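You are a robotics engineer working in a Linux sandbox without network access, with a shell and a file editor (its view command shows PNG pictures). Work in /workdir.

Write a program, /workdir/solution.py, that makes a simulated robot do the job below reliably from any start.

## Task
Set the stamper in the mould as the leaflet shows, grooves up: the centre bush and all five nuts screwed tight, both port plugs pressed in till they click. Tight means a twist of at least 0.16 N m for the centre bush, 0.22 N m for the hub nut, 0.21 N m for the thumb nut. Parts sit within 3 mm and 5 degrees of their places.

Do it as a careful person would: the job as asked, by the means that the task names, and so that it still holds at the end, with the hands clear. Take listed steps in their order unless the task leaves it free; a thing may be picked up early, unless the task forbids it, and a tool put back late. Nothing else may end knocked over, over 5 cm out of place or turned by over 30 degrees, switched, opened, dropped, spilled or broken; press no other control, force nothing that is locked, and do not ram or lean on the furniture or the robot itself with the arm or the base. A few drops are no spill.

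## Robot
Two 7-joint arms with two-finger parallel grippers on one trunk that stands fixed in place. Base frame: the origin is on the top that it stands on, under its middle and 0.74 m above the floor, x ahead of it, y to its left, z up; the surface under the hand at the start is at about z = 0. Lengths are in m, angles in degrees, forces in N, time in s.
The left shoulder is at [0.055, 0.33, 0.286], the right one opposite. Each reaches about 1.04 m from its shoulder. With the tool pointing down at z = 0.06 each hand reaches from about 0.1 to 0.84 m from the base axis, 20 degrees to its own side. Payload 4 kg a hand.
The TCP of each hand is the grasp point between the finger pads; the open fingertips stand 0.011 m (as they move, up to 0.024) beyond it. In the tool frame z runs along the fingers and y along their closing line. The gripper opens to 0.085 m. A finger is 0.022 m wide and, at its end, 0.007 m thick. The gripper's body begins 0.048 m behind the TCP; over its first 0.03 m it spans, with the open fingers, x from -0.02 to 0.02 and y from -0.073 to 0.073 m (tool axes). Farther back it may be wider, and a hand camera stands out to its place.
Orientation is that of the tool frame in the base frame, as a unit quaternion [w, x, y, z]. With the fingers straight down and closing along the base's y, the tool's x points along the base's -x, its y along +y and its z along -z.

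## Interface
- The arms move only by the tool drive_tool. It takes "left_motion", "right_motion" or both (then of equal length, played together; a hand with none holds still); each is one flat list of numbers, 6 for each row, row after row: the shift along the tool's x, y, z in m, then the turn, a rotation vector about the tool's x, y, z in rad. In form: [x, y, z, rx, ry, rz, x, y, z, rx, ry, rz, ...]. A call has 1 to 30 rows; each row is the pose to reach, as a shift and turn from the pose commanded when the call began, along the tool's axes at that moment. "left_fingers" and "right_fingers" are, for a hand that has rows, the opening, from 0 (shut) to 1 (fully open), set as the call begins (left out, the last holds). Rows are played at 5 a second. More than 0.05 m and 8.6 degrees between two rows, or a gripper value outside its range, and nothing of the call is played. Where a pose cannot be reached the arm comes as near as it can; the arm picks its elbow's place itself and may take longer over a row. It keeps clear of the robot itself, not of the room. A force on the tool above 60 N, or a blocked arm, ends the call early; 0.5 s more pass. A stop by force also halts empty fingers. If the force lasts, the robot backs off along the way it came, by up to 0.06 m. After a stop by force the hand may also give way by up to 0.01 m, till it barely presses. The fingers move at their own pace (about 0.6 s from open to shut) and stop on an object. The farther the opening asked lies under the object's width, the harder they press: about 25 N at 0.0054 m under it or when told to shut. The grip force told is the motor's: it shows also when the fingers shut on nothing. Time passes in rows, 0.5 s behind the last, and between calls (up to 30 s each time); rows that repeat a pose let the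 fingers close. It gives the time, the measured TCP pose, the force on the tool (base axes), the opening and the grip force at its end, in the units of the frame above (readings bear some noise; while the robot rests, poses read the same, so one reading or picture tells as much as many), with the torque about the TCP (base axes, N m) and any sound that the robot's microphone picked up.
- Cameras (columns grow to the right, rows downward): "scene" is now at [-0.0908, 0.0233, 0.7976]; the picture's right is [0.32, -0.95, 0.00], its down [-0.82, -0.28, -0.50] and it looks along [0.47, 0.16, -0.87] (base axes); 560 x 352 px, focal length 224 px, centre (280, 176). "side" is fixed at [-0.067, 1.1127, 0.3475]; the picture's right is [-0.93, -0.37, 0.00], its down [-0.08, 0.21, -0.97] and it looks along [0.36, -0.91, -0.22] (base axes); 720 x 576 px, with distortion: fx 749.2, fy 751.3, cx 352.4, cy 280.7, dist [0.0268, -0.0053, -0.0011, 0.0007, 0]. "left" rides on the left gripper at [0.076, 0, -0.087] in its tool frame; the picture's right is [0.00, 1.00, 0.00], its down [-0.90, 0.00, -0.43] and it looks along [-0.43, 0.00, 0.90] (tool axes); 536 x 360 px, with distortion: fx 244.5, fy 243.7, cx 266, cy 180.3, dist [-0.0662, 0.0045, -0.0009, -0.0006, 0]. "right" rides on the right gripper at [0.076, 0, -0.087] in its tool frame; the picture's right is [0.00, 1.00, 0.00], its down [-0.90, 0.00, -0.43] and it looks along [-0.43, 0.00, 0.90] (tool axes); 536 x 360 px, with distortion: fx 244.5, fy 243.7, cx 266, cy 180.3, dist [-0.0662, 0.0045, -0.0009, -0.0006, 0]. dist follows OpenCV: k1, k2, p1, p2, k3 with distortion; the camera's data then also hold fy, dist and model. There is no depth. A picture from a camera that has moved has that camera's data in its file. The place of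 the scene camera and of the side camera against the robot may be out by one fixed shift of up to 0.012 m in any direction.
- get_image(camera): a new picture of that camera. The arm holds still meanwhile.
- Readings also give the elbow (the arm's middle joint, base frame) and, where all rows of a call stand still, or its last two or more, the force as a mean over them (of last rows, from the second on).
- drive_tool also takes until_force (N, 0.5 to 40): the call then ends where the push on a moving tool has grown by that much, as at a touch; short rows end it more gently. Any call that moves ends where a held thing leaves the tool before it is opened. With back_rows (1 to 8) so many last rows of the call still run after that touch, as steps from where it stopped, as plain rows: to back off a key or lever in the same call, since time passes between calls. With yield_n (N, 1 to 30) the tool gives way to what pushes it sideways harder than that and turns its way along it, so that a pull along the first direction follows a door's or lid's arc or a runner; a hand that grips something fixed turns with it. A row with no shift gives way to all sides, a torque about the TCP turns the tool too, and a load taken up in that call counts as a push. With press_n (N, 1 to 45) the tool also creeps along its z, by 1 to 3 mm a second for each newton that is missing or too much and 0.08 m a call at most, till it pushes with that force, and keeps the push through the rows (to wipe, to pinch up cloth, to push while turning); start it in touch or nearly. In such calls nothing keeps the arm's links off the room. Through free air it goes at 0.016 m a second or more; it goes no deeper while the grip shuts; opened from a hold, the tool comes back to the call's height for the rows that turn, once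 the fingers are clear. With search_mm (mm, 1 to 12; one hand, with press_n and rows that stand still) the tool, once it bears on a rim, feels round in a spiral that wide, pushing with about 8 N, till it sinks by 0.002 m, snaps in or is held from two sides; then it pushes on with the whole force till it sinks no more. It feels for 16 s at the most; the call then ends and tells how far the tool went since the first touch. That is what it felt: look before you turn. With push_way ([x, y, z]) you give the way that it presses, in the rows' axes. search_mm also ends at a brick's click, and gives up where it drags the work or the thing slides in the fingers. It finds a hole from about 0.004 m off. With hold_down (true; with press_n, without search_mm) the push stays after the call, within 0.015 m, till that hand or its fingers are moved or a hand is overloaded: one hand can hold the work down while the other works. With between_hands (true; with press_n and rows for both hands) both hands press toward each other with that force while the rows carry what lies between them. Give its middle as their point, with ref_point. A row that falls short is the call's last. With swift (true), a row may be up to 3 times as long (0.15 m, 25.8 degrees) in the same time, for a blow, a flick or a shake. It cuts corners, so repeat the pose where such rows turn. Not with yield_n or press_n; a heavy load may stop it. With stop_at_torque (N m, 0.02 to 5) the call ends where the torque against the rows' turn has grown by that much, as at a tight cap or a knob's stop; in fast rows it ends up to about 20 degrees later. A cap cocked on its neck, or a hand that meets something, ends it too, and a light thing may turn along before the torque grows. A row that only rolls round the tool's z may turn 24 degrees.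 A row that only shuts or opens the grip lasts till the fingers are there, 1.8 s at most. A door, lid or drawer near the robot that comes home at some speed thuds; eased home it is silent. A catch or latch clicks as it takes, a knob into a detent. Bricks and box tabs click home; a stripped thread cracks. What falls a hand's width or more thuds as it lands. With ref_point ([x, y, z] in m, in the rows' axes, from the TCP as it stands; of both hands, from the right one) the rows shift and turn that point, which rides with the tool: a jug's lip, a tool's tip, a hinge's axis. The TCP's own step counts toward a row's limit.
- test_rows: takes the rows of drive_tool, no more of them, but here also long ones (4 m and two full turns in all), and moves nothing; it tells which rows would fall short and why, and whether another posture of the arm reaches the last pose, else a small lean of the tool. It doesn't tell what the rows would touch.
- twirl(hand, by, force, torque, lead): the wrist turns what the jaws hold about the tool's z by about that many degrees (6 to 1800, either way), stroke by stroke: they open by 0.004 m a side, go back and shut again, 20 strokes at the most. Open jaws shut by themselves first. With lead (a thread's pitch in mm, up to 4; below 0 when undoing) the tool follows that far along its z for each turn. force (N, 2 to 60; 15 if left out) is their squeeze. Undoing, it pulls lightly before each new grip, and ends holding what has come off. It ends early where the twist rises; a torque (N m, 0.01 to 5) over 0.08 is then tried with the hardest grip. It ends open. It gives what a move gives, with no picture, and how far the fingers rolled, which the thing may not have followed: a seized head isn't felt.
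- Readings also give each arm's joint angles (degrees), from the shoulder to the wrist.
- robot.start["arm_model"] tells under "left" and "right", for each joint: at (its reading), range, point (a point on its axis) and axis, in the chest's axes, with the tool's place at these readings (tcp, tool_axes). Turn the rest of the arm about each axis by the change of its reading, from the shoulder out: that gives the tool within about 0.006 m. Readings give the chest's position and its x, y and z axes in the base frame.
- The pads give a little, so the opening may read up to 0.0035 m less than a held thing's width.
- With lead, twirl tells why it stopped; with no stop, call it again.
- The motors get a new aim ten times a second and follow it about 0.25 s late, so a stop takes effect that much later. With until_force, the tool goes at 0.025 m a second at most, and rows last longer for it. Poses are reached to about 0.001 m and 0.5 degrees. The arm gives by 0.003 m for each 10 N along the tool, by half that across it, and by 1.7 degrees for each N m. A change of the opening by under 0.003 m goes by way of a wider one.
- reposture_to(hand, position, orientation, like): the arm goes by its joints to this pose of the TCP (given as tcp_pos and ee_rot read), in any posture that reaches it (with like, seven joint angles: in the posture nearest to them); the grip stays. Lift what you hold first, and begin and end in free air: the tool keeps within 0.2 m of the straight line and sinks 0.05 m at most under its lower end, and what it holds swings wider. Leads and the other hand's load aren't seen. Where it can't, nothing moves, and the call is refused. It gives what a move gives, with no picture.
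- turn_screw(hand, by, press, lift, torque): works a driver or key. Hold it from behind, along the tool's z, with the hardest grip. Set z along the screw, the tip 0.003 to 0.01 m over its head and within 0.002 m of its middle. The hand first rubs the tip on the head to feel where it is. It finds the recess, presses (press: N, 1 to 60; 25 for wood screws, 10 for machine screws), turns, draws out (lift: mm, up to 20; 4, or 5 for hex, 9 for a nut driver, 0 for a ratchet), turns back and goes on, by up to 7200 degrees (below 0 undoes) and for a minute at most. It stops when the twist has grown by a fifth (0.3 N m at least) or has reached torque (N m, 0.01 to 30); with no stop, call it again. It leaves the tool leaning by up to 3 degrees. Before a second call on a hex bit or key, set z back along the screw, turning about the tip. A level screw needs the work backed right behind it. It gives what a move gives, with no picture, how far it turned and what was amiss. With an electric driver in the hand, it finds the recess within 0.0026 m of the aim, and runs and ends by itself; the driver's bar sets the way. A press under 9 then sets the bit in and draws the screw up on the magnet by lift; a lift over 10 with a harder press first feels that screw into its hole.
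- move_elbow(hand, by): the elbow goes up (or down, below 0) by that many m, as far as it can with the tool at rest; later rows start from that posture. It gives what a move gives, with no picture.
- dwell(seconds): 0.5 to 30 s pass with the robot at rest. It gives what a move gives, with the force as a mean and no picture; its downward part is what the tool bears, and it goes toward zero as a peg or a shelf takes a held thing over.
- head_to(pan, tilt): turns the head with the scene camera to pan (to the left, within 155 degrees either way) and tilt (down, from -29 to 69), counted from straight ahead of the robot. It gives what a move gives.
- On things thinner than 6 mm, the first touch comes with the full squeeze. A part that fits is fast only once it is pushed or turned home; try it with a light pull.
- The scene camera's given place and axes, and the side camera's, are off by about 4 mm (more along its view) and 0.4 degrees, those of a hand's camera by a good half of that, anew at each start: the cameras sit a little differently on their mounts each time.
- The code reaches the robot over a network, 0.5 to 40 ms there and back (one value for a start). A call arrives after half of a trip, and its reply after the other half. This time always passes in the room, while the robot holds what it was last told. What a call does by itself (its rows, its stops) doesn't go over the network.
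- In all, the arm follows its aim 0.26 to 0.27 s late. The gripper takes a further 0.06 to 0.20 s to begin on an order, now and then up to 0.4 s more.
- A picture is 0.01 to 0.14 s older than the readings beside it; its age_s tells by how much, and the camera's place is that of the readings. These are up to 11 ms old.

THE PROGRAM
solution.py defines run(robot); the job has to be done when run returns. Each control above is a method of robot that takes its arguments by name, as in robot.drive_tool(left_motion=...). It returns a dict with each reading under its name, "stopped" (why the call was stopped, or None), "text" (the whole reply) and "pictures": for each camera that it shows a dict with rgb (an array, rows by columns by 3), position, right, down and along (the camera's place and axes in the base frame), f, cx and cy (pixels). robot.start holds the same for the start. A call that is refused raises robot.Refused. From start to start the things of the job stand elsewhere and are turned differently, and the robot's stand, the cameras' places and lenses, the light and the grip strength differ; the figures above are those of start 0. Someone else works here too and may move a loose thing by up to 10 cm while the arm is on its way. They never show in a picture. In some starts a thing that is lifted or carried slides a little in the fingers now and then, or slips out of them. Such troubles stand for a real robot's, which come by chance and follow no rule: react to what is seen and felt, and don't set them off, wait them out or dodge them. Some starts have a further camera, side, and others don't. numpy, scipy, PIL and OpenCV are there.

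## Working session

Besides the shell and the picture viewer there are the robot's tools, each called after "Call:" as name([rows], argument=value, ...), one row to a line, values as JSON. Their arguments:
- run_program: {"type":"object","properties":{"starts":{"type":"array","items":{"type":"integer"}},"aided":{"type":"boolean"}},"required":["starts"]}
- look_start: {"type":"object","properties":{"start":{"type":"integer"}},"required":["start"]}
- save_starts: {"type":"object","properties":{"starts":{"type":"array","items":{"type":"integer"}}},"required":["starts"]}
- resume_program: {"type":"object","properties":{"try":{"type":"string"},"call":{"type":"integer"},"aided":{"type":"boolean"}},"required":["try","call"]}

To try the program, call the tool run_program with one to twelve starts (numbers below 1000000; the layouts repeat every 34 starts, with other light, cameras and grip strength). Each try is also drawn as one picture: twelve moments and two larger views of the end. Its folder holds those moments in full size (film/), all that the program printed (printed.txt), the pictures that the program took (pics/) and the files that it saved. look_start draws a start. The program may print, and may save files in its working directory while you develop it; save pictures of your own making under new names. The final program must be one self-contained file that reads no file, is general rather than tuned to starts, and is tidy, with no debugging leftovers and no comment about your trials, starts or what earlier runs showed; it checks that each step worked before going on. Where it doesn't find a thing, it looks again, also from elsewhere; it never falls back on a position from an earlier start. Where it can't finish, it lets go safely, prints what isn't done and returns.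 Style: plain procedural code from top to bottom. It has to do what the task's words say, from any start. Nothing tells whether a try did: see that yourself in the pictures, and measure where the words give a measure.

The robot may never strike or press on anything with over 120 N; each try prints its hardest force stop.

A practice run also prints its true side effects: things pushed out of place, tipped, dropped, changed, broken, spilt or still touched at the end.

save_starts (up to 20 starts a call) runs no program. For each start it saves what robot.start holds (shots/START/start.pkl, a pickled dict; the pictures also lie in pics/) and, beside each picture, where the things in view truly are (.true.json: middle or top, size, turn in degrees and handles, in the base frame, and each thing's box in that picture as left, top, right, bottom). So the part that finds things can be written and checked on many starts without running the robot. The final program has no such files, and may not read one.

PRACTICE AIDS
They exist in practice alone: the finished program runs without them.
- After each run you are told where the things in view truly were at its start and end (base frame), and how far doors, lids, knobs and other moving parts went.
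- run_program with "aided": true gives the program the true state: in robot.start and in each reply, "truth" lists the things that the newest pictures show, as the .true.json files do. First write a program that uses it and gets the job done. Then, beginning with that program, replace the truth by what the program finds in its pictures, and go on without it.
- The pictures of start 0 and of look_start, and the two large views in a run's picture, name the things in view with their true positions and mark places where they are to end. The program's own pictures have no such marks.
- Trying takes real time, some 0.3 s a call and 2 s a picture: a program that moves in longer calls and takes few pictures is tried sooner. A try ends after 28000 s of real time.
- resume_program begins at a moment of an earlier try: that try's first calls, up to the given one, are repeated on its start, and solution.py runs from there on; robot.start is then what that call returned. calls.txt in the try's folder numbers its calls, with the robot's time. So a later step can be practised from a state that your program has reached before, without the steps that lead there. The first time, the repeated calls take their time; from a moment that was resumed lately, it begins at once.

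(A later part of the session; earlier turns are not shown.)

Call:
run_program(starts=[7,1,2], aided=true)

```text
start 7: the program ran to its end; ended at 232 s after 239 calls; force stops 0; side effects: none; picture: runs/015_start7/film.png
truly, at the start (base frame, m): guide pillar middle [0.276, 0.639, 0.053], turned 86.0 degrees; guide pillar middle [0.272, 0.579, 0.053], turned 86.0 degrees; nickel stamper middle [0.429, 0.514, 0.051], turned 91.0 degrees; centre pin middle [0.267, 0.519, 0.042], turned 86.0 degrees; clamp ring middle [0.37, -0.041, 0.031], turned -95.0 degrees; spacer sleeve middle [0.223, 0.593, 0.042], turned 86.0 degrees; spacer sleeve middle [0.219, 0.543, 0.042], turned 86.0 degrees; spacer sleeve middle [0.215, 0.493, 0.042], turned 86.0 degrees; spacer sleeve middle [0.211, 0.443, 0.042], turned 86.0 degrees; centre bush middle [0.264, 0.449, 0.053], turned 86.0 degrees; hub nut middle [0.184, -0.009, 0.033], turned 93.0 degrees; thumb nut middle [0.13, 0.038, 0.034], turned 93.0 degrees; thumb nut middle [0.132, -0.012, 0.034], turned 93.0 degrees; thumb nut middle [0.135, -0.062, 0.034], turned 93.0 degrees; thumb nut middle [0.138, -0.112, 0.034], turned 93.0 degrees; red port plug middle [0.18, 0.108, 0.017], turned -151.0 degrees
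truly, at the end (base frame, m): guide pillar middle [0.276, 0.639, 0.053], turned 86.0 degrees; guide pillar middle [0.272, 0.579, 0.053], turned 86.0 degrees; nickel stamper middle [0.36, 0.23, 0.065], turned 48.0 degrees; centre pin middle [0.267, 0.519, 0.042], turned 86.0 degrees; clamp ring middle [0.37, -0.041, 0.031], turned -95.0 degrees; spacer sleeve middle [0.223, 0.593, 0.042], turned 86.0 degrees; spacer sleeve middle [0.219, 0.543, 0.042], turned 86.0 degrees; spacer sleeve middle [0.215, 0.493, 0.042], turned 86.0 degrees; spacer sleeve middle [0.211, 0.443, 0.042], turned 86.0 degrees; centre bush middle [0.249, 0.476, 0.053], turned 88.0 degrees; hub nut middle [0.359, 0.231, 0.078], turned -60.0 degrees; thumb nut middle [0.13, 0.038, 0.034], turned 93.0 degrees; thumb nut middle [0.132, -0.012, 0.034], turned 93.0 degrees; thumb nut middle [0.135, -0.062, 0.034], turned 93.0 degrees; thumb nut middle [0.138, -0.112, 0.034], turned 93.0 degrees; red port plug middle [0.18, 0.108, 0.017], turned -151.0 degrees

start 1: the program ran to its end; ended at 676 s after 3666 calls; force stops 0; side effects: none; picture: runs/015_start1/film.png
truly, at the start (base frame, m): guide pillar middle [0.259, 0.482, 0.053], turned 81.0 degrees; guide pillar middle [0.249, 0.423, 0.053], turned 81.0 degrees; nickel stamper middle [0.421, 0.343, 0.051], turned 87.0 degrees; centre pin middle [0.239, 0.364, 0.042], turned 81.0 degrees; clamp ring middle [0.433, -0.243, 0.031], turned -90.0 degrees; spacer sleeve middle [0.201, 0.441, 0.042], turned 81.0 degrees; spacer sleeve middle [0.193, 0.391, 0.042], turned 81.0 degrees; spacer sleeve middle [0.185, 0.342, 0.042], turned 81.0 degrees; spacer sleeve middle [0.177, 0.293, 0.042], turned 81.0 degrees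; centre bush middle [0.236, 0.283, 0.053], turned -11.0 degrees; hub nut middle [0.233, -0.234, 0.033], turned 85.0 degrees; thumb nut middle [0.186, -0.18, 0.034], turned 85.0 degrees; thumb nut middle [0.181, -0.23, 0.034], turned 85.0 degrees; thumb nut middle [0.177, -0.279, 0.034], turned 85.0 degrees; thumb nut middle [0.173, -0.329, 0.034], turned 85.0 degrees; red port plug middle [0.414, -0.421, 0.017], turned -57.0 degrees
truly, at the end (base frame, m): guide pillar middle [0.432, 0.255, 0.011], turned 129.0 degrees; guide pillar middle [0.249, 0.424, 0.053], turned 81.0 degrees; nickel stamper middle [0.421, 0.343, 0.051], turned 87.0 degrees; centre pin middle [0.239, 0.365, 0.042], turned 81.0 degrees; clamp ring middle [0.433, -0.243, 0.031], turned -90.0 degrees; spacer sleeve middle [0.445, 0.106, 0.092], turned -67.0 degrees; spacer sleeve middle [0.193, 0.392, 0.042], turned 81.0 degrees; spacer sleeve middle [0.185, 0.343, 0.042], turned 81.0 degrees; spacer sleeve middle [0.177, 0.294, 0.042], turned 81.0 degrees; centre bush middle [0.236, 0.284, 0.053], turned -11.0 degrees; hub nut middle [0.233, -0.234, 0.033], turned 85.0 degrees; thumb nut middle [0.186, -0.18, 0.034], turned 85.0 degrees; thumb nut middle [0.181, -0.23, 0.034], turned 85.0 degrees; thumb nut middle [0.177, -0.279, 0.034], turned 85.0 degrees; thumb nut middle [0.173, -0.329, 0.034], turned 85.0 degrees; red port plug middle [0.314, 0.165, 0.031], turned 35.0 degrees

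start 2: the program ran to its end; ended at 168 s after 162 calls; force stops 0; side effects: none; picture: runs/015_start2/film.png
truly, at the start (base frame, m): guide pillar middle [0.202, 0.264, 0.053], turned 112.0 degrees; guide pillar middle [0.224, 0.208, 0.053], turned 112.0 degrees; nickel stamper middle [0.484, 0.18, 0.051], turned 86.0 degrees; centre pin middle [0.246, 0.152, 0.042], turned 112.0 degrees; clamp ring middle [0.476, -0.513, 0.031], turned -89.0 degrees; spacer sleeve middle [0.173, 0.199, 0.042], turned 112.0 degrees; spacer sleeve middle [0.192, 0.152, 0.042], turned 112.0 degrees; spacer sleeve middle [0.21, 0.106, 0.042], turned 112.0 degrees; spacer sleeve middle [0.229, 0.059, 0.042], turned 112.0 degrees; centre bush middle [0.273, 0.088, 0.053], turned 112.0 degrees; hub nut middle [0.292, -0.436, 0.033], turned 91.0 degrees; thumb nut middle [0.239, -0.387, 0.034], turned 91.0 degrees; thumb nut middle [0.24, -0.437, 0.034], turned 91.0 degrees; thumb nut middle [0.241, -0.487, 0.034], turned 91.0 degrees; thumb nut middle [0.242, -0.537, 0.034], turned 91.0 degrees; red port plug middle [0.414, -0.345, 0.017], turned -42.0 degrees
truly, at the end (base frame, m): guide pillar middle [0.202, 0.264, 0.053], turned 112.0 degrees; guide pillar middle [0.224, 0.208, 0.053], turned 112.0 degrees; nickel stamper middle [0.36, -0.17, 0.065], turned 60.0 degrees; centre pin middle [0.246, 0.152, 0.042], turned 112.0 degrees; clamp ring middle [0.359, -0.17, 0.065], turned 90.0 degrees; spacer sleeve middle [0.173, 0.199, 0.042], turned 112.0 degrees; spacer sleeve middle [0.192, 0.152, 0.042], turned 112.0 degrees; spacer sleeve middle [0.21, 0.106, 0.042], turned 112.0 degrees; spacer sleeve middle [0.229, 0.059, 0.042], turned 112.0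 degrees; centre bush middle [0.273, 0.088, 0.053], turned 112.0 degrees; hub nut middle [0.292, -0.436, 0.033], turned 91.0 degrees; thumb nut middle [0.441, -0.088, 0.085], turned -119.0 degrees; thumb nut middle [0.24, -0.437, 0.034], turned 91.0 degrees; thumb nut middle [0.241, -0.487, 0.034], turned 91.0 degrees; thumb nut middle [0.242, -0.537, 0.034], turned 91.0 degrees; red port plug middle [0.414, -0.345, 0.017], turned -42.0 degrees
```

```bash
cd /workdir; for s in 7 2; do echo == $s; cut -c1-330 runs/015_start$s/log.txt | head -70; done
```

```text
== 7
   3    4    test: ['row 7, 8, 9, 10 (row 7: joint 6, 7 at its end (1 is at the shoulder); short by 0.063 m and 153.0 degrees; another posture of the a']
   3    6    test: ['row 7, 8, 9, 10, 11 (row 7: joint 6, 7 at its end (1 is at the shoulder); short by 0.042 m and 153.0 degrees; another posture of t']
   3    7    test: ['row 7, 8, 9, 10, 11 (row 7: joint 6, 7 at its end (1 is at the shoulder); short by 0.059 m and 168.0 degrees; another posture of t']
   5    9    test: ['row 7, 8, 9, 10 (row 7: joint 6, 7 at its end (1 is at the shoulder); short by 0.059 m and 151.0 degrees; another posture of the a']
   5   11    test: ['row 7, 8, 9, 10, 11 (row 7: joint 6, 7 at its end (1 is at the shoulder); short by 0.042 m and 155.0 degrees; another posture of t']
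   5   12    test: ['row 7, 8, 9, 10, 11 (row 7: joint 6, 7 at its end (1 is at the shoulder); short by 0.059 m and 169.0 degrees; another posture of t']
   6   14    test: ['row 7, 8, 9, 10 (row 7: joint 6, 7 at its end (1 is at the shoulder); short by 0.058 m and 152.0 degrees; another posture of the a']
   6   16    test: ['row 7, 8, 9, 10, 11 (row 7: joint 6, 7 at its end (1 is at the shoulder); short by 0.042 m and 156.0 degrees; another posture of t']
   6   18    test: ['row 7, 8, 9, 10, 11 (row 7: joint 6, 7 at its end (1 is at the shoulder); short by 0.06 m and 170.0 degrees; another posture of th']
   7   19 parked [array([-0.4,  0.2,  0.2]), array([-0.2,  0.1, -0.1])]
   7   21    test: ['row 7, 8, 9, 10 (row 7: joint 6, 7 at its end (1 is at the shoulder); short by 0.059 m and 152.0 degrees; another posture of the a']
   7   23    test: ['row 7, 8, 9, 10, 11 (row 7: joint 6, 7 at its end (1 is at the shoulder); short by 0.043 m and 158.0 degrees; another posture of t']
   7   24    test: ['row 7, 8, 9, 10, 11 (row 7: joint 6, 7 at its end (1 is at the shoulder); short by 0.061 m and 172.0 degrees; another posture of t']
   9   26    test: ['row 7, 8, 9, 10 (row 7: joint 6, 7 at its end (1 is at the shoulder); short by 0.06 m and 154.0 degrees; another posture of the ar']
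   9   27    test: ['row 7, 8, 9, 10, 11 (row 7: joint 6, 7 at its end (1 is at the shoulder); short by 0.044 m and 160.0 degrees; another posture of t']
   9   29    test: ['row 7, 8, 9, 10, 11 (row 7: joint 6, 7 at its end (1 is at the shoulder); short by 0.062 m and 174.0 degrees; another posture of t']
  10   31    test: ['row 7, 8, 9, 10 (row 7: joint 6, 7 at its end (1 is at the shoulder); short by 0.061 m and 156.0 degrees; another posture of the a']
  10   31    test: ['row 7, 8, 9, 10, 11 (row 7: joint 6, 7 at its end (1 is at the shoulder); short by 0.044 m and 163.0 degrees; another posture of t']
  10   33    test: ['row 7, 8, 9, 10, 11 (row 7: joint 6, 7 at its end (1 is at the shoulder); short by 0.063 m and 176.0 degrees; another posture of t']
  16   38    test: ['row 7, 8, 9, 10 (row 7: joint 6, 7 at its end (1 is at the shoulder); short by 0.062 m and 158.0 degrees; another posture of the a']
  16   39    test: ['row 7, 8, 9, 10, 11 (row 7: joint 6, 7 at its end (1 is at the shoulder); short by 0.045 m and 165.0 degrees; another posture of t']
  16   40    test: ['row 8, 9, 10, 11, 12 (row 8: joint 6, 7 at its end (1 is at the shoulder); short by 0.061 m and 178.0 degrees; another posture of ']
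  16   41    ! #36 right OOR: row 3 (row 3: joint 6 at its end (1 is at the shoulder); short by 0.012 m and 0.0 degrees)
  17   42    test: ['row 7, 8, 9, 10 (row 7: joint 6, 7 at its end (1 is at the shoulder); short by 0.062 m and 159.0 degrees; another posture of the a']
  17   43    test: ['row 7, 8, 9, 10, 11 (row 7: joint 6, 7 at its end (1 is at the shoulder); short by 0.046 m and 167.0 degrees; another posture of t']
  17   43    ! #40 right OOR: row 1 (row 1: joint 6 at its end (1 is at the shoulder); short by 0.011 m and 0.0 degrees)
  18   45    test: ['row 7, 8, 9, 10 (row 7: joint 6, 7 at its end (1 is at the shoulder); short by 0.062 m and 159.0 degrees; another posture of the a']
  18   45    test: ['row 7, 8, 9, 10, 11 (row 7: joint 6, 7 at its end (1 is at the shoulder); short by 0.044 m and 164.0 degrees; another posture of t']
  18   46    ! #44 right OOR: row 1 (row 1: joint 6 at its end (1 is at the shoulder); short by 0.012 m and 0.0 degrees)
  21   50    test: ['row 7, 8, 9, 10 (row 7: joint 6, 7 at its end (1 is at the shoulder); short by 0.063 m and 160.0 degrees; another posture of the a']
  21   51    test: ['row 7, 8, 9, 10, 11 (row 7: joint 6, 7 at its end (1 is at the shoulder); short by 0.045 m and 166.0 degrees; another posture of t']
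  21   51    ! #51 right OOR: row 1 (row 1: joint 6 at its end (1 is at the shoulder); short by 0.013 m and 0.0 degrees)
  22   53    test: ['row 7, 8, 9, 10 (row 7: joint 6, 7 at its end (1 is at the shoulder); short by 0.062 m and 159.0 degrees; another posture of the a']
  22   53    test: ['row 7, 8, 9, 10, 11 (row 7: joint 6, 7 at its end (1 is at the shoulder); short by 0.045 m and 165.0 degrees; another posture of t']
  22   53    ! #55 right OOR: row 1 (row 1: joint 6 at its end (1 is at the shoulder); short by 0.013 m and 0.0 degrees)
  23   55    test: ['row 7, 8, 9, 10 (row 7: joint 6, 7 at its end (1 is at the shoulder); short by 0.062 m and 159.0 degrees; another posture of the a']
  23   55    test: ['row 7, 8, 9, 10, 11 (row 7: joint 6, 7 at its end (1 is at the shoulder); short by 0.044 m and 165.0 degrees; another posture of t']
  23   56    ! #59 right OOR: row 1 (row 1: joint 6 at its end (1 is at the shoulder); short by 0.012 m and 0.0 degrees)
  27   61    test: ['row 9, 10, 11, 12 (row 9: joint 6, 7 at its end (1 is at the shoulder); short by 0.032 m and 132.0 degrees; another posture of the']
  27   62    test: ['row 7, 8, 9, 10 (row 7: joint 6, 7 at its end (1 is at the shoulder); short by 0.035 m and 135.0 degrees; another posture of the a']
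  27   63    test: ['row 8, 9, 10, 11 (row 8: joint 6, 7 at its end (1 is at the shoulder); short by 0.048 m and 151.0 degrees; another posture of the ']
  29   65    test: ['row 9, 10, 11, 12 (row 9: joint 6, 7 at its end (1 is at the shoulder); short by 0.034 m and 135.0 degrees; another posture of the']
  29   67    test: ['row 7, 8, 9, 10 (row 7: joint 6, 7 at its end (1 is at the shoulder); short by 0.034 m and 136.0 degrees; another posture of the a']
  29   68    test: ['row 8, 9, 10, 11 (row 8: joint 6, 7 at its end (1 is at the shoulder); short by 0.048 m and 151.0 degrees; another posture of the ']
  30   71    test: ['row 9, 10, 11, 12 (row 9: joint 6, 7 at its end (1 is at the shoulder); short by 0.036 m and 137.0 degrees; another posture of the']
  30   72    test: ['row 7, 8, 9, 10 (row 7: joint 6, 7 at its end (1 is at the shoulder); short by 0.034 m and 136.0 degrees; another posture of the a']
  30   73    test: ['row 8, 9, 10, 11 (row 8: joint 6, 7 at its end (1 is at the shoulder); short by 0.048 m and 151.0 degrees; another posture of the ']
  31   75    test: ['row 2, 3, 4, 5 (row 2: the arm would meet the other arm; short by 0.01 m and 0.0 degrees; another posture of the arm reaches the l']
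  31   76    test: ['row 9, 10, 11, 12 (row 9: joint 6, 7 at its end (1 is at the shoulder); short by 0.038 m and 140.0 degrees; another posture of the']
  31   77    test: ['row 7, 8, 9, 10 (row 7: joint 6, 7 at its end (1 is at the shoulder); short by 0.034 m and 138.0 degrees; another posture of the a']
  31   78    test: ['row 8, 9, 10, 11 (row 8: joint 6, 7 at its end (1 is at the shoulder); short by 0.048 m and 150.0 degrees; another posture of the ']
  33   80    test: ['row 9, 10, 11, 12 (row 9: joint 6, 7 at its end (1 is at the shoulder); short by 0.039 m and 142.0 degrees; another posture of the']
  33   81    test: ['row 7, 8, 9, 10 (row 7: joint 6, 7 at its end (1 is at the shoulder); short by 0.033 m and 140.0 degrees; another posture of the a']
  33   83    test: ['row 7, 8, 9, 10 (row 7: joint 6, 7 at its end (1 is at the shoulder); short by 0.049 m and 152.0 degrees; another posture of the a']
  34   84    test: ['row 9, 10, 11, 12 (row 9: joint 6, 7 at its end (1 is at the shoulder); short by 0.039 m and 142.0 degrees; another posture of the']
  34   85    test: ['row 7, 8, 9, 10 (row 7: joint 6, 7 at its end (1 is at the shoulder); short by 0.034 m and 141.0 degrees; another posture of the a']
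  34   86    test: ['row 7, 8, 9, 10 (row 7: joint 6, 7 at its end (1 is at the shoulder); short by 0.05 m and 152.0 degrees; another posture of the ar']
  39   92    test: ['row 9, 10, 11, 12 (row 9: joint 6, 7 at its end (1 is at the shoulder); short by 0.04 m and 143.0 degrees; another posture of the ']
  39   92    test: ['row 7, 8, 9, 10 (row 7: joint 6, 7 at its end (1 is at the shoulder); short by 0.034 m and 142.0 degrees; another posture of the a']
  39   94    test: ['row 7, 8, 9, 10 (row 7: joint 6, 7 at its end (1 is at the shoulder); short by 0.051 m and 154.0 degrees; another posture of the a']
  40   95    test: ['row 9, 10, 11, 12 (row 9: joint 6, 7 at its end (1 is at the shoulder); short by 0.04 m and 144.0 degrees; another posture of the ']
  40   96    test: ['row 7, 8, 9, 10 (row 7: joint 6, 7 at its end (1 is at the shoulder); short by 0.035 m and 144.0 degrees; another posture of the a']
  40   97    test: ['row 7, 8, 9, 10 (row 7: joint 6, 7 at its end (1 is at the shoulder); short by 0.051 m and 156.0 degrees; another posture of the a']
  41   99    test: ['row 9, 10, 11, 12 (row 9: joint 6, 7 at its end (1 is at the shoulder); short by 0.04 m and 146.0 degrees; another posture of the ']
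  41  100    test: ['row 7, 8, 9, 10 (row 7: joint 6, 7 at its end (1 is at the shoulder); short by 0.036 m and 145.0 degrees; another posture of the a']
  41  101    test: ['row 7, 8, 9, 10 (row 7: joint 6, 7 at its end (1 is at the shoulder); short by 0.052 m and 156.0 degrees; another posture of the a']
  49  110    test: ['row 1, 2, 3, 4, 5, 6, 7, 8, 9, 10, 11, 12 (row 1: the arm would meet the other arm; short by 0.016 m and 4.0 degrees; another post']
  49  114    test: ['row 1, 2, 3, 4, 5, 6, 7, 8, 9, 10 (row 1: the arm would meet the other arm; short by 0.064 m and 8.0 degrees; another posture of t']
  49  115    ! #109 left OOR: row 1 (row 1: joint 6 at its end (1 is at the shoulder); short by 0.005 m and 0.0 degrees)
  50  116    test: ['row 9, 10, 11, 12 (row 9: joint 6, 7 at its end (1 is at the shoulder); short by 0.041 m and 147.0 degrees; another posture of the']
== 2
   0    2    test: ['row 7, 8, 9, 10 (row 7: joint 6, 7 at its end (1 is at the shoulder); short by 0.046 m and 165.0 degrees; another posture of the a']
   0    3    test: ['row 7, 8, 9, 10 (row 7: joint 6, 7 at its end (1 is at the shoulder); short by 0.028 m and 152.0 degrees; another posture of the a']
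   0    4    test: ['row 7 (row 7: joint 6, 7 at its end (1 is at the shoulder); short by 0.044 m and 189.0 degrees; another posture of the arm reaches']
   1    5    test: ['row 7, 8, 9, 10 (row 7: joint 6, 7 at its end (1 is at the shoulder); short by 0.048 m and 166.0 degrees; another posture of the a']
   1    6    test: ['row 7, 8, 9, 10 (row 7: joint 6, 7 at its end (1 is at the shoulder); short by 0.028 m and 154.0 degrees; another posture of the a']
   1    7    test: ['row 7 (row 7: joint 6, 7 at its end (1 is at the shoulder); short by 0.045 m and 191.0 degrees; another posture of the arm reaches']
   2   10    test: ['row 7, 8, 9, 10 (row 7: joint 6, 7 at its end (1 is at the shoulder); short by 0.048 m and 168.0 degrees; another posture of the a']
   2   10    test: ['row 7, 8, 9, 10 (row 7: joint 6, 7 at its end (1 is at the shoulder); short by 0.028 m and 155.0 degrees; another posture of the a']
   2   11    test: ['row 7 (row 7: joint 6, 7 at its end (1 is at the shoulder); short by 0.045 m and 193.0 degrees; another posture of the arm reaches']
   3   14    test: ['row 7, 8, 9, 10 (row 7: joint 6, 7 at its end (1 is at the shoulder); short by 0.053 m and 155.0 degrees; another posture of the a']
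   3   16    test: ['row 7, 8, 9, 10, 11 (row 7: joint 6, 7 at its end (1 is at the shoulder); short by 0.039 m and 163.0 degrees; another posture of t']
   3   18    test: ['row 7, 8, 9, 10, 11 (row 7: joint 6, 7 at its end (1 is at the shoulder); short by 0.055 m and 177.0 degrees; another posture of t']
   5   20    test: ['row 7, 8, 9, 10 (row 7: joint 6, 7 at its end (1 is at the shoulder); short by 0.057 m and 158.0 degrees; another posture of the a']
   5   21    test: ['row 7, 8, 9, 10, 11 (row 7: joint 6, 7 at its end (1 is at the shoulder); short by 0.04 m and 165.0 degrees; another posture of th']
   5   22    test: ['row 7, 8, 9, 10, 11 (row 7: joint 6, 7 at its end (1 is at the shoulder); short by 0.056 m and 178.0 degrees; another posture of t']
   6   24    test: ['row 7, 8, 9, 10 (row 7: joint 6, 7 at its end (1 is at the shoulder); short by 0.057 m and 160.0 degrees; another posture of the a']
   6   25    test: ['row 7, 8, 9, 10, 11 (row 7: joint 6, 7 at its end (1 is at the shoulder); short by 0.041 m and 168.0 degrees; another posture of t']
   6   26    test: ['row 7, 8, 9, 10, 11 (row 7: joint 6, 7 at its end (1 is at the shoulder); short by 0.057 m and 181.0 degrees; another posture of t']
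   7   27 parked [array([ 0.8, -0.7,  0. ]), array([ 0.5, -0.6,  0.2])]
   7   30    test: ['row 7, 8, 9, 10 (row 7: joint 6, 7 at its end (1 is at the shoulder); short by 0.049 m and 169.0 degrees; another posture of the a']
   7   30    test: ['row 7, 8, 9, 10 (row 7: joint 6, 7 at its end (1 is at the shoulder); short by 0.029 m and 157.0 degrees; another posture of the a']
   7   31    test: ['row 7 (row 7: joint 6, 7 at its end (1 is at the shoulder); short by 0.046 m and 195.0 degrees; another posture of the arm reaches']
   9   33    test: ['row 7, 8, 9, 10 (row 7: joint 6, 7 at its end (1 is at the shoulder); short by 0.05 m and 171.0 degrees; another posture of the ar']
   9   34    test: ['row 7, 8, 9, 10, 11 (row 7: joint 6, 7 at its end (1 is at the shoulder); short by 0.032 m and 182.0 degrees; another posture of t']
   9   35    test: ['row 7 (row 7: joint 6, 7 at its end (1 is at the shoulder); short by 0.046 m and 197.0 degrees; another posture of the arm reaches']
  10   36    test: ['row 7, 8, 9, 10 (row 7: joint 6, 7 at its end (1 is at the shoulder); short by 0.05 m and 172.0 degrees; another posture of the ar']
  10   37    test: ['row 7, 8, 9, 10, 11 (row 7: joint 6, 7 at its end (1 is at the shoulder); short by 0.033 m and 185.0 degrees; another posture of t']
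  10   38    test: ['row 7 (row 7: joint 6, 7 at its end (1 is at the shoulder); short by 0.046 m and 199.0 degrees; another posture of the arm reaches']
  10   39    ! #39 right OOR: row 2 (row 2: joint 6 at its end (1 is at the shoulder); short by 0.008 m and 0.0 degrees)
  15   43    test: ['row 7, 8, 9, 10 (row 7: joint 6, 7 at its end (1 is at the shoulder); short by 0.05 m and 173.0 degrees; another posture of the ar']
  15   43    test: ['row 7, 8, 9, 10, 11 (row 7: joint 6, 7 at its end (1 is at the shoulder); short by 0.033 m and 186.0 degrees; another posture of t']
  15   44    test: ['row 2, 3, 7 (row 2: joint 6 at its end (1 is at the shoulder); short by 0.035 m and 5.0 degrees; another posture of the arm reache']
  15   45    ! #47 right OOR: row 1 (row 1: joint 6 at its end (1 is at the shoulder); short by 0.013 m and 0.0 degrees)
  16   46    test: ['row 7, 8, 9, 10 (row 7: joint 6, 7 at its end (1 is at the shoulder); short by 0.05 m and 172.0 degrees; another posture of the ar']
  16   46    test: ['row 7, 8, 9, 10, 11 (row 7: joint 6, 7 at its end (1 is at the shoulder); short by 0.033 m and 186.0 degrees; another posture of t']
  16   47    ! #51 right OOR: row 1 (row 1: joint 6 at its end (1 is at the shoulder); short by 0.012 m and 0.0 degrees)
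  17   48    test: ['row 7, 8, 9, 10 (row 7: joint 6, 7 at its end (1 is at the shoulder); short by 0.05 m and 172.0 degrees; another posture of the ar']
  17   49    test: ['row 7, 8, 9, 10, 11 (row 7: joint 6, 7 at its end (1 is at the shoulder); short by 0.033 m and 185.0 degrees; another posture of t']
  17   49    ! #55 right OOR: row 1 (row 1: joint 6 at its end (1 is at the shoulder); short by 0.013 m and 0.0 degrees)
  20   54    test: ['row 7, 8, 9, 10 (row 7: joint 6, 7 at its end (1 is at the shoulder); short by 0.05 m and 172.0 degrees; another posture of the ar']
  20   55    test: ['row 7, 8, 9, 10, 11 (row 7: joint 6, 7 at its end (1 is at the shoulder); short by 0.033 m and 186.0 degrees; another posture of t']
  20   55    ! #62 right OOR: row 1 (row 1: joint 6 at its end (1 is at the shoulder); short by 0.012 m and 0.0 degrees)
  21   56    test: ['row 7, 8, 9, 10 (row 7: joint 6, 7 at its end (1 is at the shoulder); short by 0.049 m and 172.0 degrees; another posture of the a']
  21   57    test: ['row 7, 8, 9, 10, 11 (row 7: joint 6, 7 at its end (1 is at the shoulder); short by 0.033 m and 186.0 degrees; another posture of t']
  21   57    ! #66 right OOR: row 1 (row 1: joint 6 at its end (1 is at the shoulder); short by 0.012 m and 0.0 degrees)
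  22   58    test: ['row 7, 8, 9, 10 (row 7: joint 6, 7 at its end (1 is at the shoulder); short by 0.05 m and 172.0 degrees; another posture of the ar']
  22   59    test: ['row 7, 8, 9, 10, 11 (row 7: joint 6, 7 at its end (1 is at the shoulder); short by 0.033 m and 186.0 degrees; another posture of t']
  22   60    ! #70 right OOR: row 1 (row 1: joint 6 at its end (1 is at the shoulder); short by 0.013 m and 0.0 degrees)
  50   82 True [ 358.6 -169.     0. ] tilt 0.0 yaw -0.1
  53   85 stamper right [   0.7   50.3    0.1 -122.3    0.    -0. ] joints [  63.    61.7   38.1   48.3  -33.7   78.3 -106.9] T=[484. 180.  51.] yaw 86.0 tilt 0 #89
  57   89 grip p=[483.5 181.1  71.7] F=[ 0.6  0.1 -0.4] M=[ 3.  2. -3.] gap=35.4 g=40.1 T=[484. 180.  51.] yaw 86.0 tilt 0 #92
  58   92 lift p=[484.8 180.4 122.1] F=[-0.8 -0.2 -0.7] M=[0. 0. 1.] gap=35.4 g=40.1 T=[486. 179. 101.] yaw 86.0 tilt 0 #94
  64   99 over [ 0.5 -0.  10.4] T=[ 359. -170.   74.] yaw 60.0 tilt 0 #98
  64  101    ! #99 stopped in row 7 (right hand): TOUCH
  66  102 down [0.7 1.5 0.7] p=[ 359.3 -167.5   85.8] F=[0.2 0.3 0.3] M=[-1. -8.  0.] gap=35.4 g=40.0 T=[ 360. -169.   65.] yaw 60.0 tilt 0 #100
  67  103 open T=[ 360. -170.   65.] yaw 60.0 tilt 0 #102
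  69  105 left T=[ 360. -170.   65.] yaw 60.0 tilt 0 #104
  72  108 ring right [   0.5  -33.8    0.1 -145.2    0.    -0. ] joints [  -0.8   52.2   59.6   93.9  -49.7   64.2 -104.9] T=[ 476. -513.   31.] yaw -89.0 tilt 0 #107
  75  111 grip p=[ 477.5 -609.6   50.6] F=[-0.3  0.  -0.1] M=[-26.  -5.  -3.] gap=17.6 g=39.4 T=[ 476. -513.   31.] yaw -90.0 tilt 0 #110
  77  113 lift p=[ 478.8 -609.9  100.8] F=[ 0.5  0.1 -3. ] M=[-31.   5.   1.] gap=17.6 g=40.2 T=[ 478. -514.   80.] yaw -90.0 tilt 1 #112
  83  121 photo 115 T=[ 300. -136.  219.] yaw 89.0 tilt 2 #116 p=[300.3 -38.5 242.5] F=[-0.1 -0.2 -4.3] M=[41.  0.  1.] gap=17.8 g=39.8
  87  125 over [ 0.1 -0.  30.4] T=[ 359. -170.   94.] yaw 89.0 tilt 2 #120
  90  130 down [-0.5 -0.  -1.1] p=[358.3 -72.   85.7] F=[-2.   0.6  0.4] M=[  6. -10.  16.] gap=17.4 g=40.4 T=[ 359. -170.   66.] yaw 90.0 tilt 0 #122
  91  132 open T=[ 359. -170.   65.] yaw 90.0 tilt 0 #124
  92  134 left T=[ 359. -170.   65.] yaw 90.0 tilt 0 #126
 111  150 thumb nut left [  0.7 -76.2   0.1   4.2   8.   -0. ] joints [ 79.8  65.4  13.3  37.  -12.4  70.3   0.5] T=[ 239. -387.   34.] yaw 91.0 tilt 0 #132
 114  155 grip p=[ 236.9 -386.7   56.1] F=[-0.5 -1.8  2.6] M=[-6.  2.  4.] gap=26.1 g=40.1 T=[ 238. -387.   34.] yaw 86.0 tilt 1 #135
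 116  158 lift p=[ 237.2 -385.3  106.6] F=[-0.6  0.8  0.3] M=[4. 2. 0.] gap=26.1 g=39.7 T=[ 238. -386.   84.] yaw 86.0 tilt 1 #137
 119  164 photo 140 T=[306.  39. 218.] yaw -23.0 tilt 8 #141 p=[301.3  39.6 239.6] F=[ 0.  -0.7 -1.2] M=[0. 1. 1.] gap=26.1 g=39.4
 123  170 over [ 0.2 -1.1  9.6] T=[444. -89.  95.] yaw -17.0 tilt 1 #145
```

```bash
cd /workdir; grep -v 'test:' runs/015_start1/log.txt | cut -c1-300 | head -50;  grep 'test:' runs/015_start1/log.txt | cut -c1-200 | sed -n '1,3p;100,101p'; grep -c test: runs/015_start1/log.txt
```

```text
   7   17 parked [array([-0.3,  0.1, -0.1]), array([-0.2,  0.3,  0.1])]
   8   24    ! #24 right OOR: row 2 (row 2: joint 6 at its end (1 is at the shoulder); short by 0.016 m and 0.0 degrees)
   9   27    ! #28 right OOR: row 1 (row 1: joint 6 at its end (1 is at the shoulder); short by 0.012 m and 0.0 degrees)
  16   35    ! #35 right OOR: row 1 (row 1: joint 6 at its end (1 is at the shoulder); short by 0.012 m and 0.0 degrees)
  17   38    ! #39 right OOR: row 1 (row 1: joint 6 at its end (1 is at the shoulder); short by 0.012 m and 0.0 degrees)
  18   40    ! #43 right OOR: row 1 (row 1: joint 6 at its end (1 is at the shoulder); short by 0.011 m and 0.0 degrees)
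  22   53    ! #50 right OOR: row 1 (row 1: joint 6 at its end (1 is at the shoulder); short by 0.013 m and 0.0 degrees)
  23   61    ! #54 right OOR: row 1 (row 1: joint 6 at its end (1 is at the shoulder); short by 0.011 m and 0.0 degrees)
  24   63    ! #58 right OOR: row 1 (row 1: joint 6 at its end (1 is at the shoulder); short by 0.012 m and 0.0 degrees)
  28   72    ! #66 left OOR: row 3 (row 3: the arm would meet the other arm; short by 0.016 m and 0.0 degrees)
  29   79    ! #71 left OOR: row 1 (row 1: the arm would meet the other arm; short by 0.016 m and 0.0 degrees)
  30   86    ! #76 left OOR: row 1 (row 1: the arm would meet the other arm; short by 0.017 m and 0.0 degrees)
  31   93    ! #82 left OOR: row 1 (row 1: the arm would meet the other arm; short by 0.016 m and 0.0 degrees)
  31  100    ! #87 left OOR: row 1 (row 1: the arm would meet the other arm; short by 0.016 m and 0.0 degrees)
  32  106    ! #92 left OOR: row 1 (row 1: the arm would meet the other arm; short by 0.018 m and 0.0 degrees)
  33  113    ! #98 left OOR: row 1 (row 1: the arm would meet the other arm; short by 0.015 m and 0.0 degrees)
  34  120    ! #103 left OOR: row 1 (row 1: the arm would meet the other arm; short by 0.018 m and 0.0 degrees)
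  35  127    ! #108 left OOR: row 1 (row 1: the arm would meet the other arm; short by 0.017 m and 0.0 degrees)
  35  134    ! #114 left OOR: row 1 (row 1: the arm would meet the other arm; short by 0.017 m and 0.0 degrees)
  36  141    ! #119 left OOR: row 1 (row 1: the arm would meet the other arm; short by 0.017 m and 0.0 degrees)
  37  148    ! #124 left OOR: row 1 (row 1: the arm would meet the other arm; short by 0.016 m and 0.0 degrees)
  38  157    ! #130 left OOR: row 1 (row 1: the arm would meet the other arm; short by 0.016 m and 0.0 degrees)
  39  164    ! #135 left OOR: row 1 (row 1: the arm would meet the other arm; short by 0.016 m and 0.0 degrees)
  39  171    ! #140 left OOR: row 1 (row 1: the arm would meet the other arm; short by 0.016 m and 0.0 degrees)
  40  180    ! #146 left OOR: row 1 (row 1: the arm would meet the other arm; short by 0.017 m and 0.0 degrees)
  41  187    ! #151 left OOR: row 1 (row 1: the arm would meet the other arm; short by 0.017 m and 0.0 degrees)
  42  194    ! #156 left OOR: row 1 (row 1: the arm would meet the other arm; short by 0.017 m and 0.0 degrees)
  43  202    ! #162 left OOR: row 1 (row 1: the arm would meet the other arm; short by 0.018 m and 0.0 degrees)
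  43  210    ! #167 left OOR: row 1 (row 1: the arm would meet the other arm; short by 0.017 m and 0.0 degrees)
  44  218    ! #172 left OOR: row 1 (row 1: the arm would meet the other arm; short by 0.016 m and 0.0 degrees)
  45  226    ! #178 left OOR: row 1 (row 1: the arm would meet the other arm; short by 0.018 m and 0.0 degrees)
  46  233    ! #183 left OOR: row 1 (row 1: the arm would meet the other arm; short by 0.017 m and 0.0 degrees)
  47  241    ! #188 left OOR: row 1 (row 1: the arm would meet the other arm; short by 0.017 m and 0.0 degrees)
  47  248    ! #194 left OOR: row 1 (row 1: the arm would meet the other arm; short by 0.017 m and 0.0 degrees)
  48  255    ! #199 left OOR: row 1 (row 1: the arm would meet the other arm; short by 0.017 m and 0.0 degrees)
  49  262    ! #204 left OOR: row 1 (row 1: the arm would meet the other arm; short by 0.018 m and 0.0 degrees)
  50  270    ! #210 left OOR: row 1 (row 1: the arm would meet the other arm; short by 0.017 m and 0.0 degrees)
  51  277    ! #215 left OOR: row 1 (row 1: the arm would meet the other arm; short by 0.016 m and 0.0 degrees)
  52  284    ! #220 left OOR: row 1 (row 1: the arm would meet the other arm; short by 0.016 m and 0.0 degrees)
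  52  293    ! #226 left OOR: row 1 (row 1: the arm would meet the other arm; short by 0.017 m and 0.0 degrees)
  53  300    ! #231 left OOR: row 1 (row 1: the arm would meet the other arm; short by 0.017 m and 0.0 degrees)
  54  308    ! #236 left OOR: row 1 (row 1: the arm would meet the other arm; short by 0.017 m and 0.0 degrees)
  55  316    ! #242 left OOR: row 1 (row 1: the arm would meet the other arm; short by 0.016 m and 0.0 degrees)
  56  325    ! #247 left OOR: row 1 (row 1: the arm would meet the other arm; short by 0.016 m and 0.0 degrees)
  56  331    ! #252 left OOR: row 1 (row 1: the arm would meet the other arm; short by 0.017 m and 0.0 degrees)
  57  339    ! #258 left OOR: row 1 (row 1: the arm would meet the other arm; short by 0.016 m and 0.0 degrees)
  58  345    ! #263 left OOR: row 1 (row 1: the arm would meet the other arm; short by 0.016 m and 0.0 degrees)
  59  351    ! #268 left OOR: row 1 (row 1: the arm would meet the other arm; short by 0.018 m and 0.0 degrees)
  60  359    ! #274 left OOR: row 1 (row 1: the arm would meet the other arm; short by 0.017 m and 0.0 degrees)
  60  365    ! #279 left OOR: row 1 (row 1: the arm would meet the other arm; short by 0.017 m and 0.0 degrees)
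   3    5    test: ['row 7, 8, 9, 10 (row 7: joint 6, 7 at its end (1 is at the shoulder); short by 0.06 m and 156.0 degrees; another posture of the ar']
   3    6    test: ['row 7, 8, 9, 10, 11 (row 7: joint 6, 7 at its end (1 is at the shoulder); short by 0.042 m and 159.0 degrees; another posture of t']
   3    7    test: ['row 7, 8, 9, 10, 11 (row 7: joint 6, 7 at its end (1 is at the shoulder); short by 0.058 m and 173.0 degrees; another posture of t']
  45  220    test: ['row 7, 8, 9, 10, 11 (row 7: joint 6, 7 at its end (1 is at the shoulder); short by 0.037 m and 152.0 degrees; another posture of t']
  45  225    test: ['row 1, 2, 3, 4, 5, 6, 7, 8, 9, 10, 11, 12 (row 1: the arm would meet the other arm; short by 0.151 m and 17.0 degrees; another pos']
2212
```

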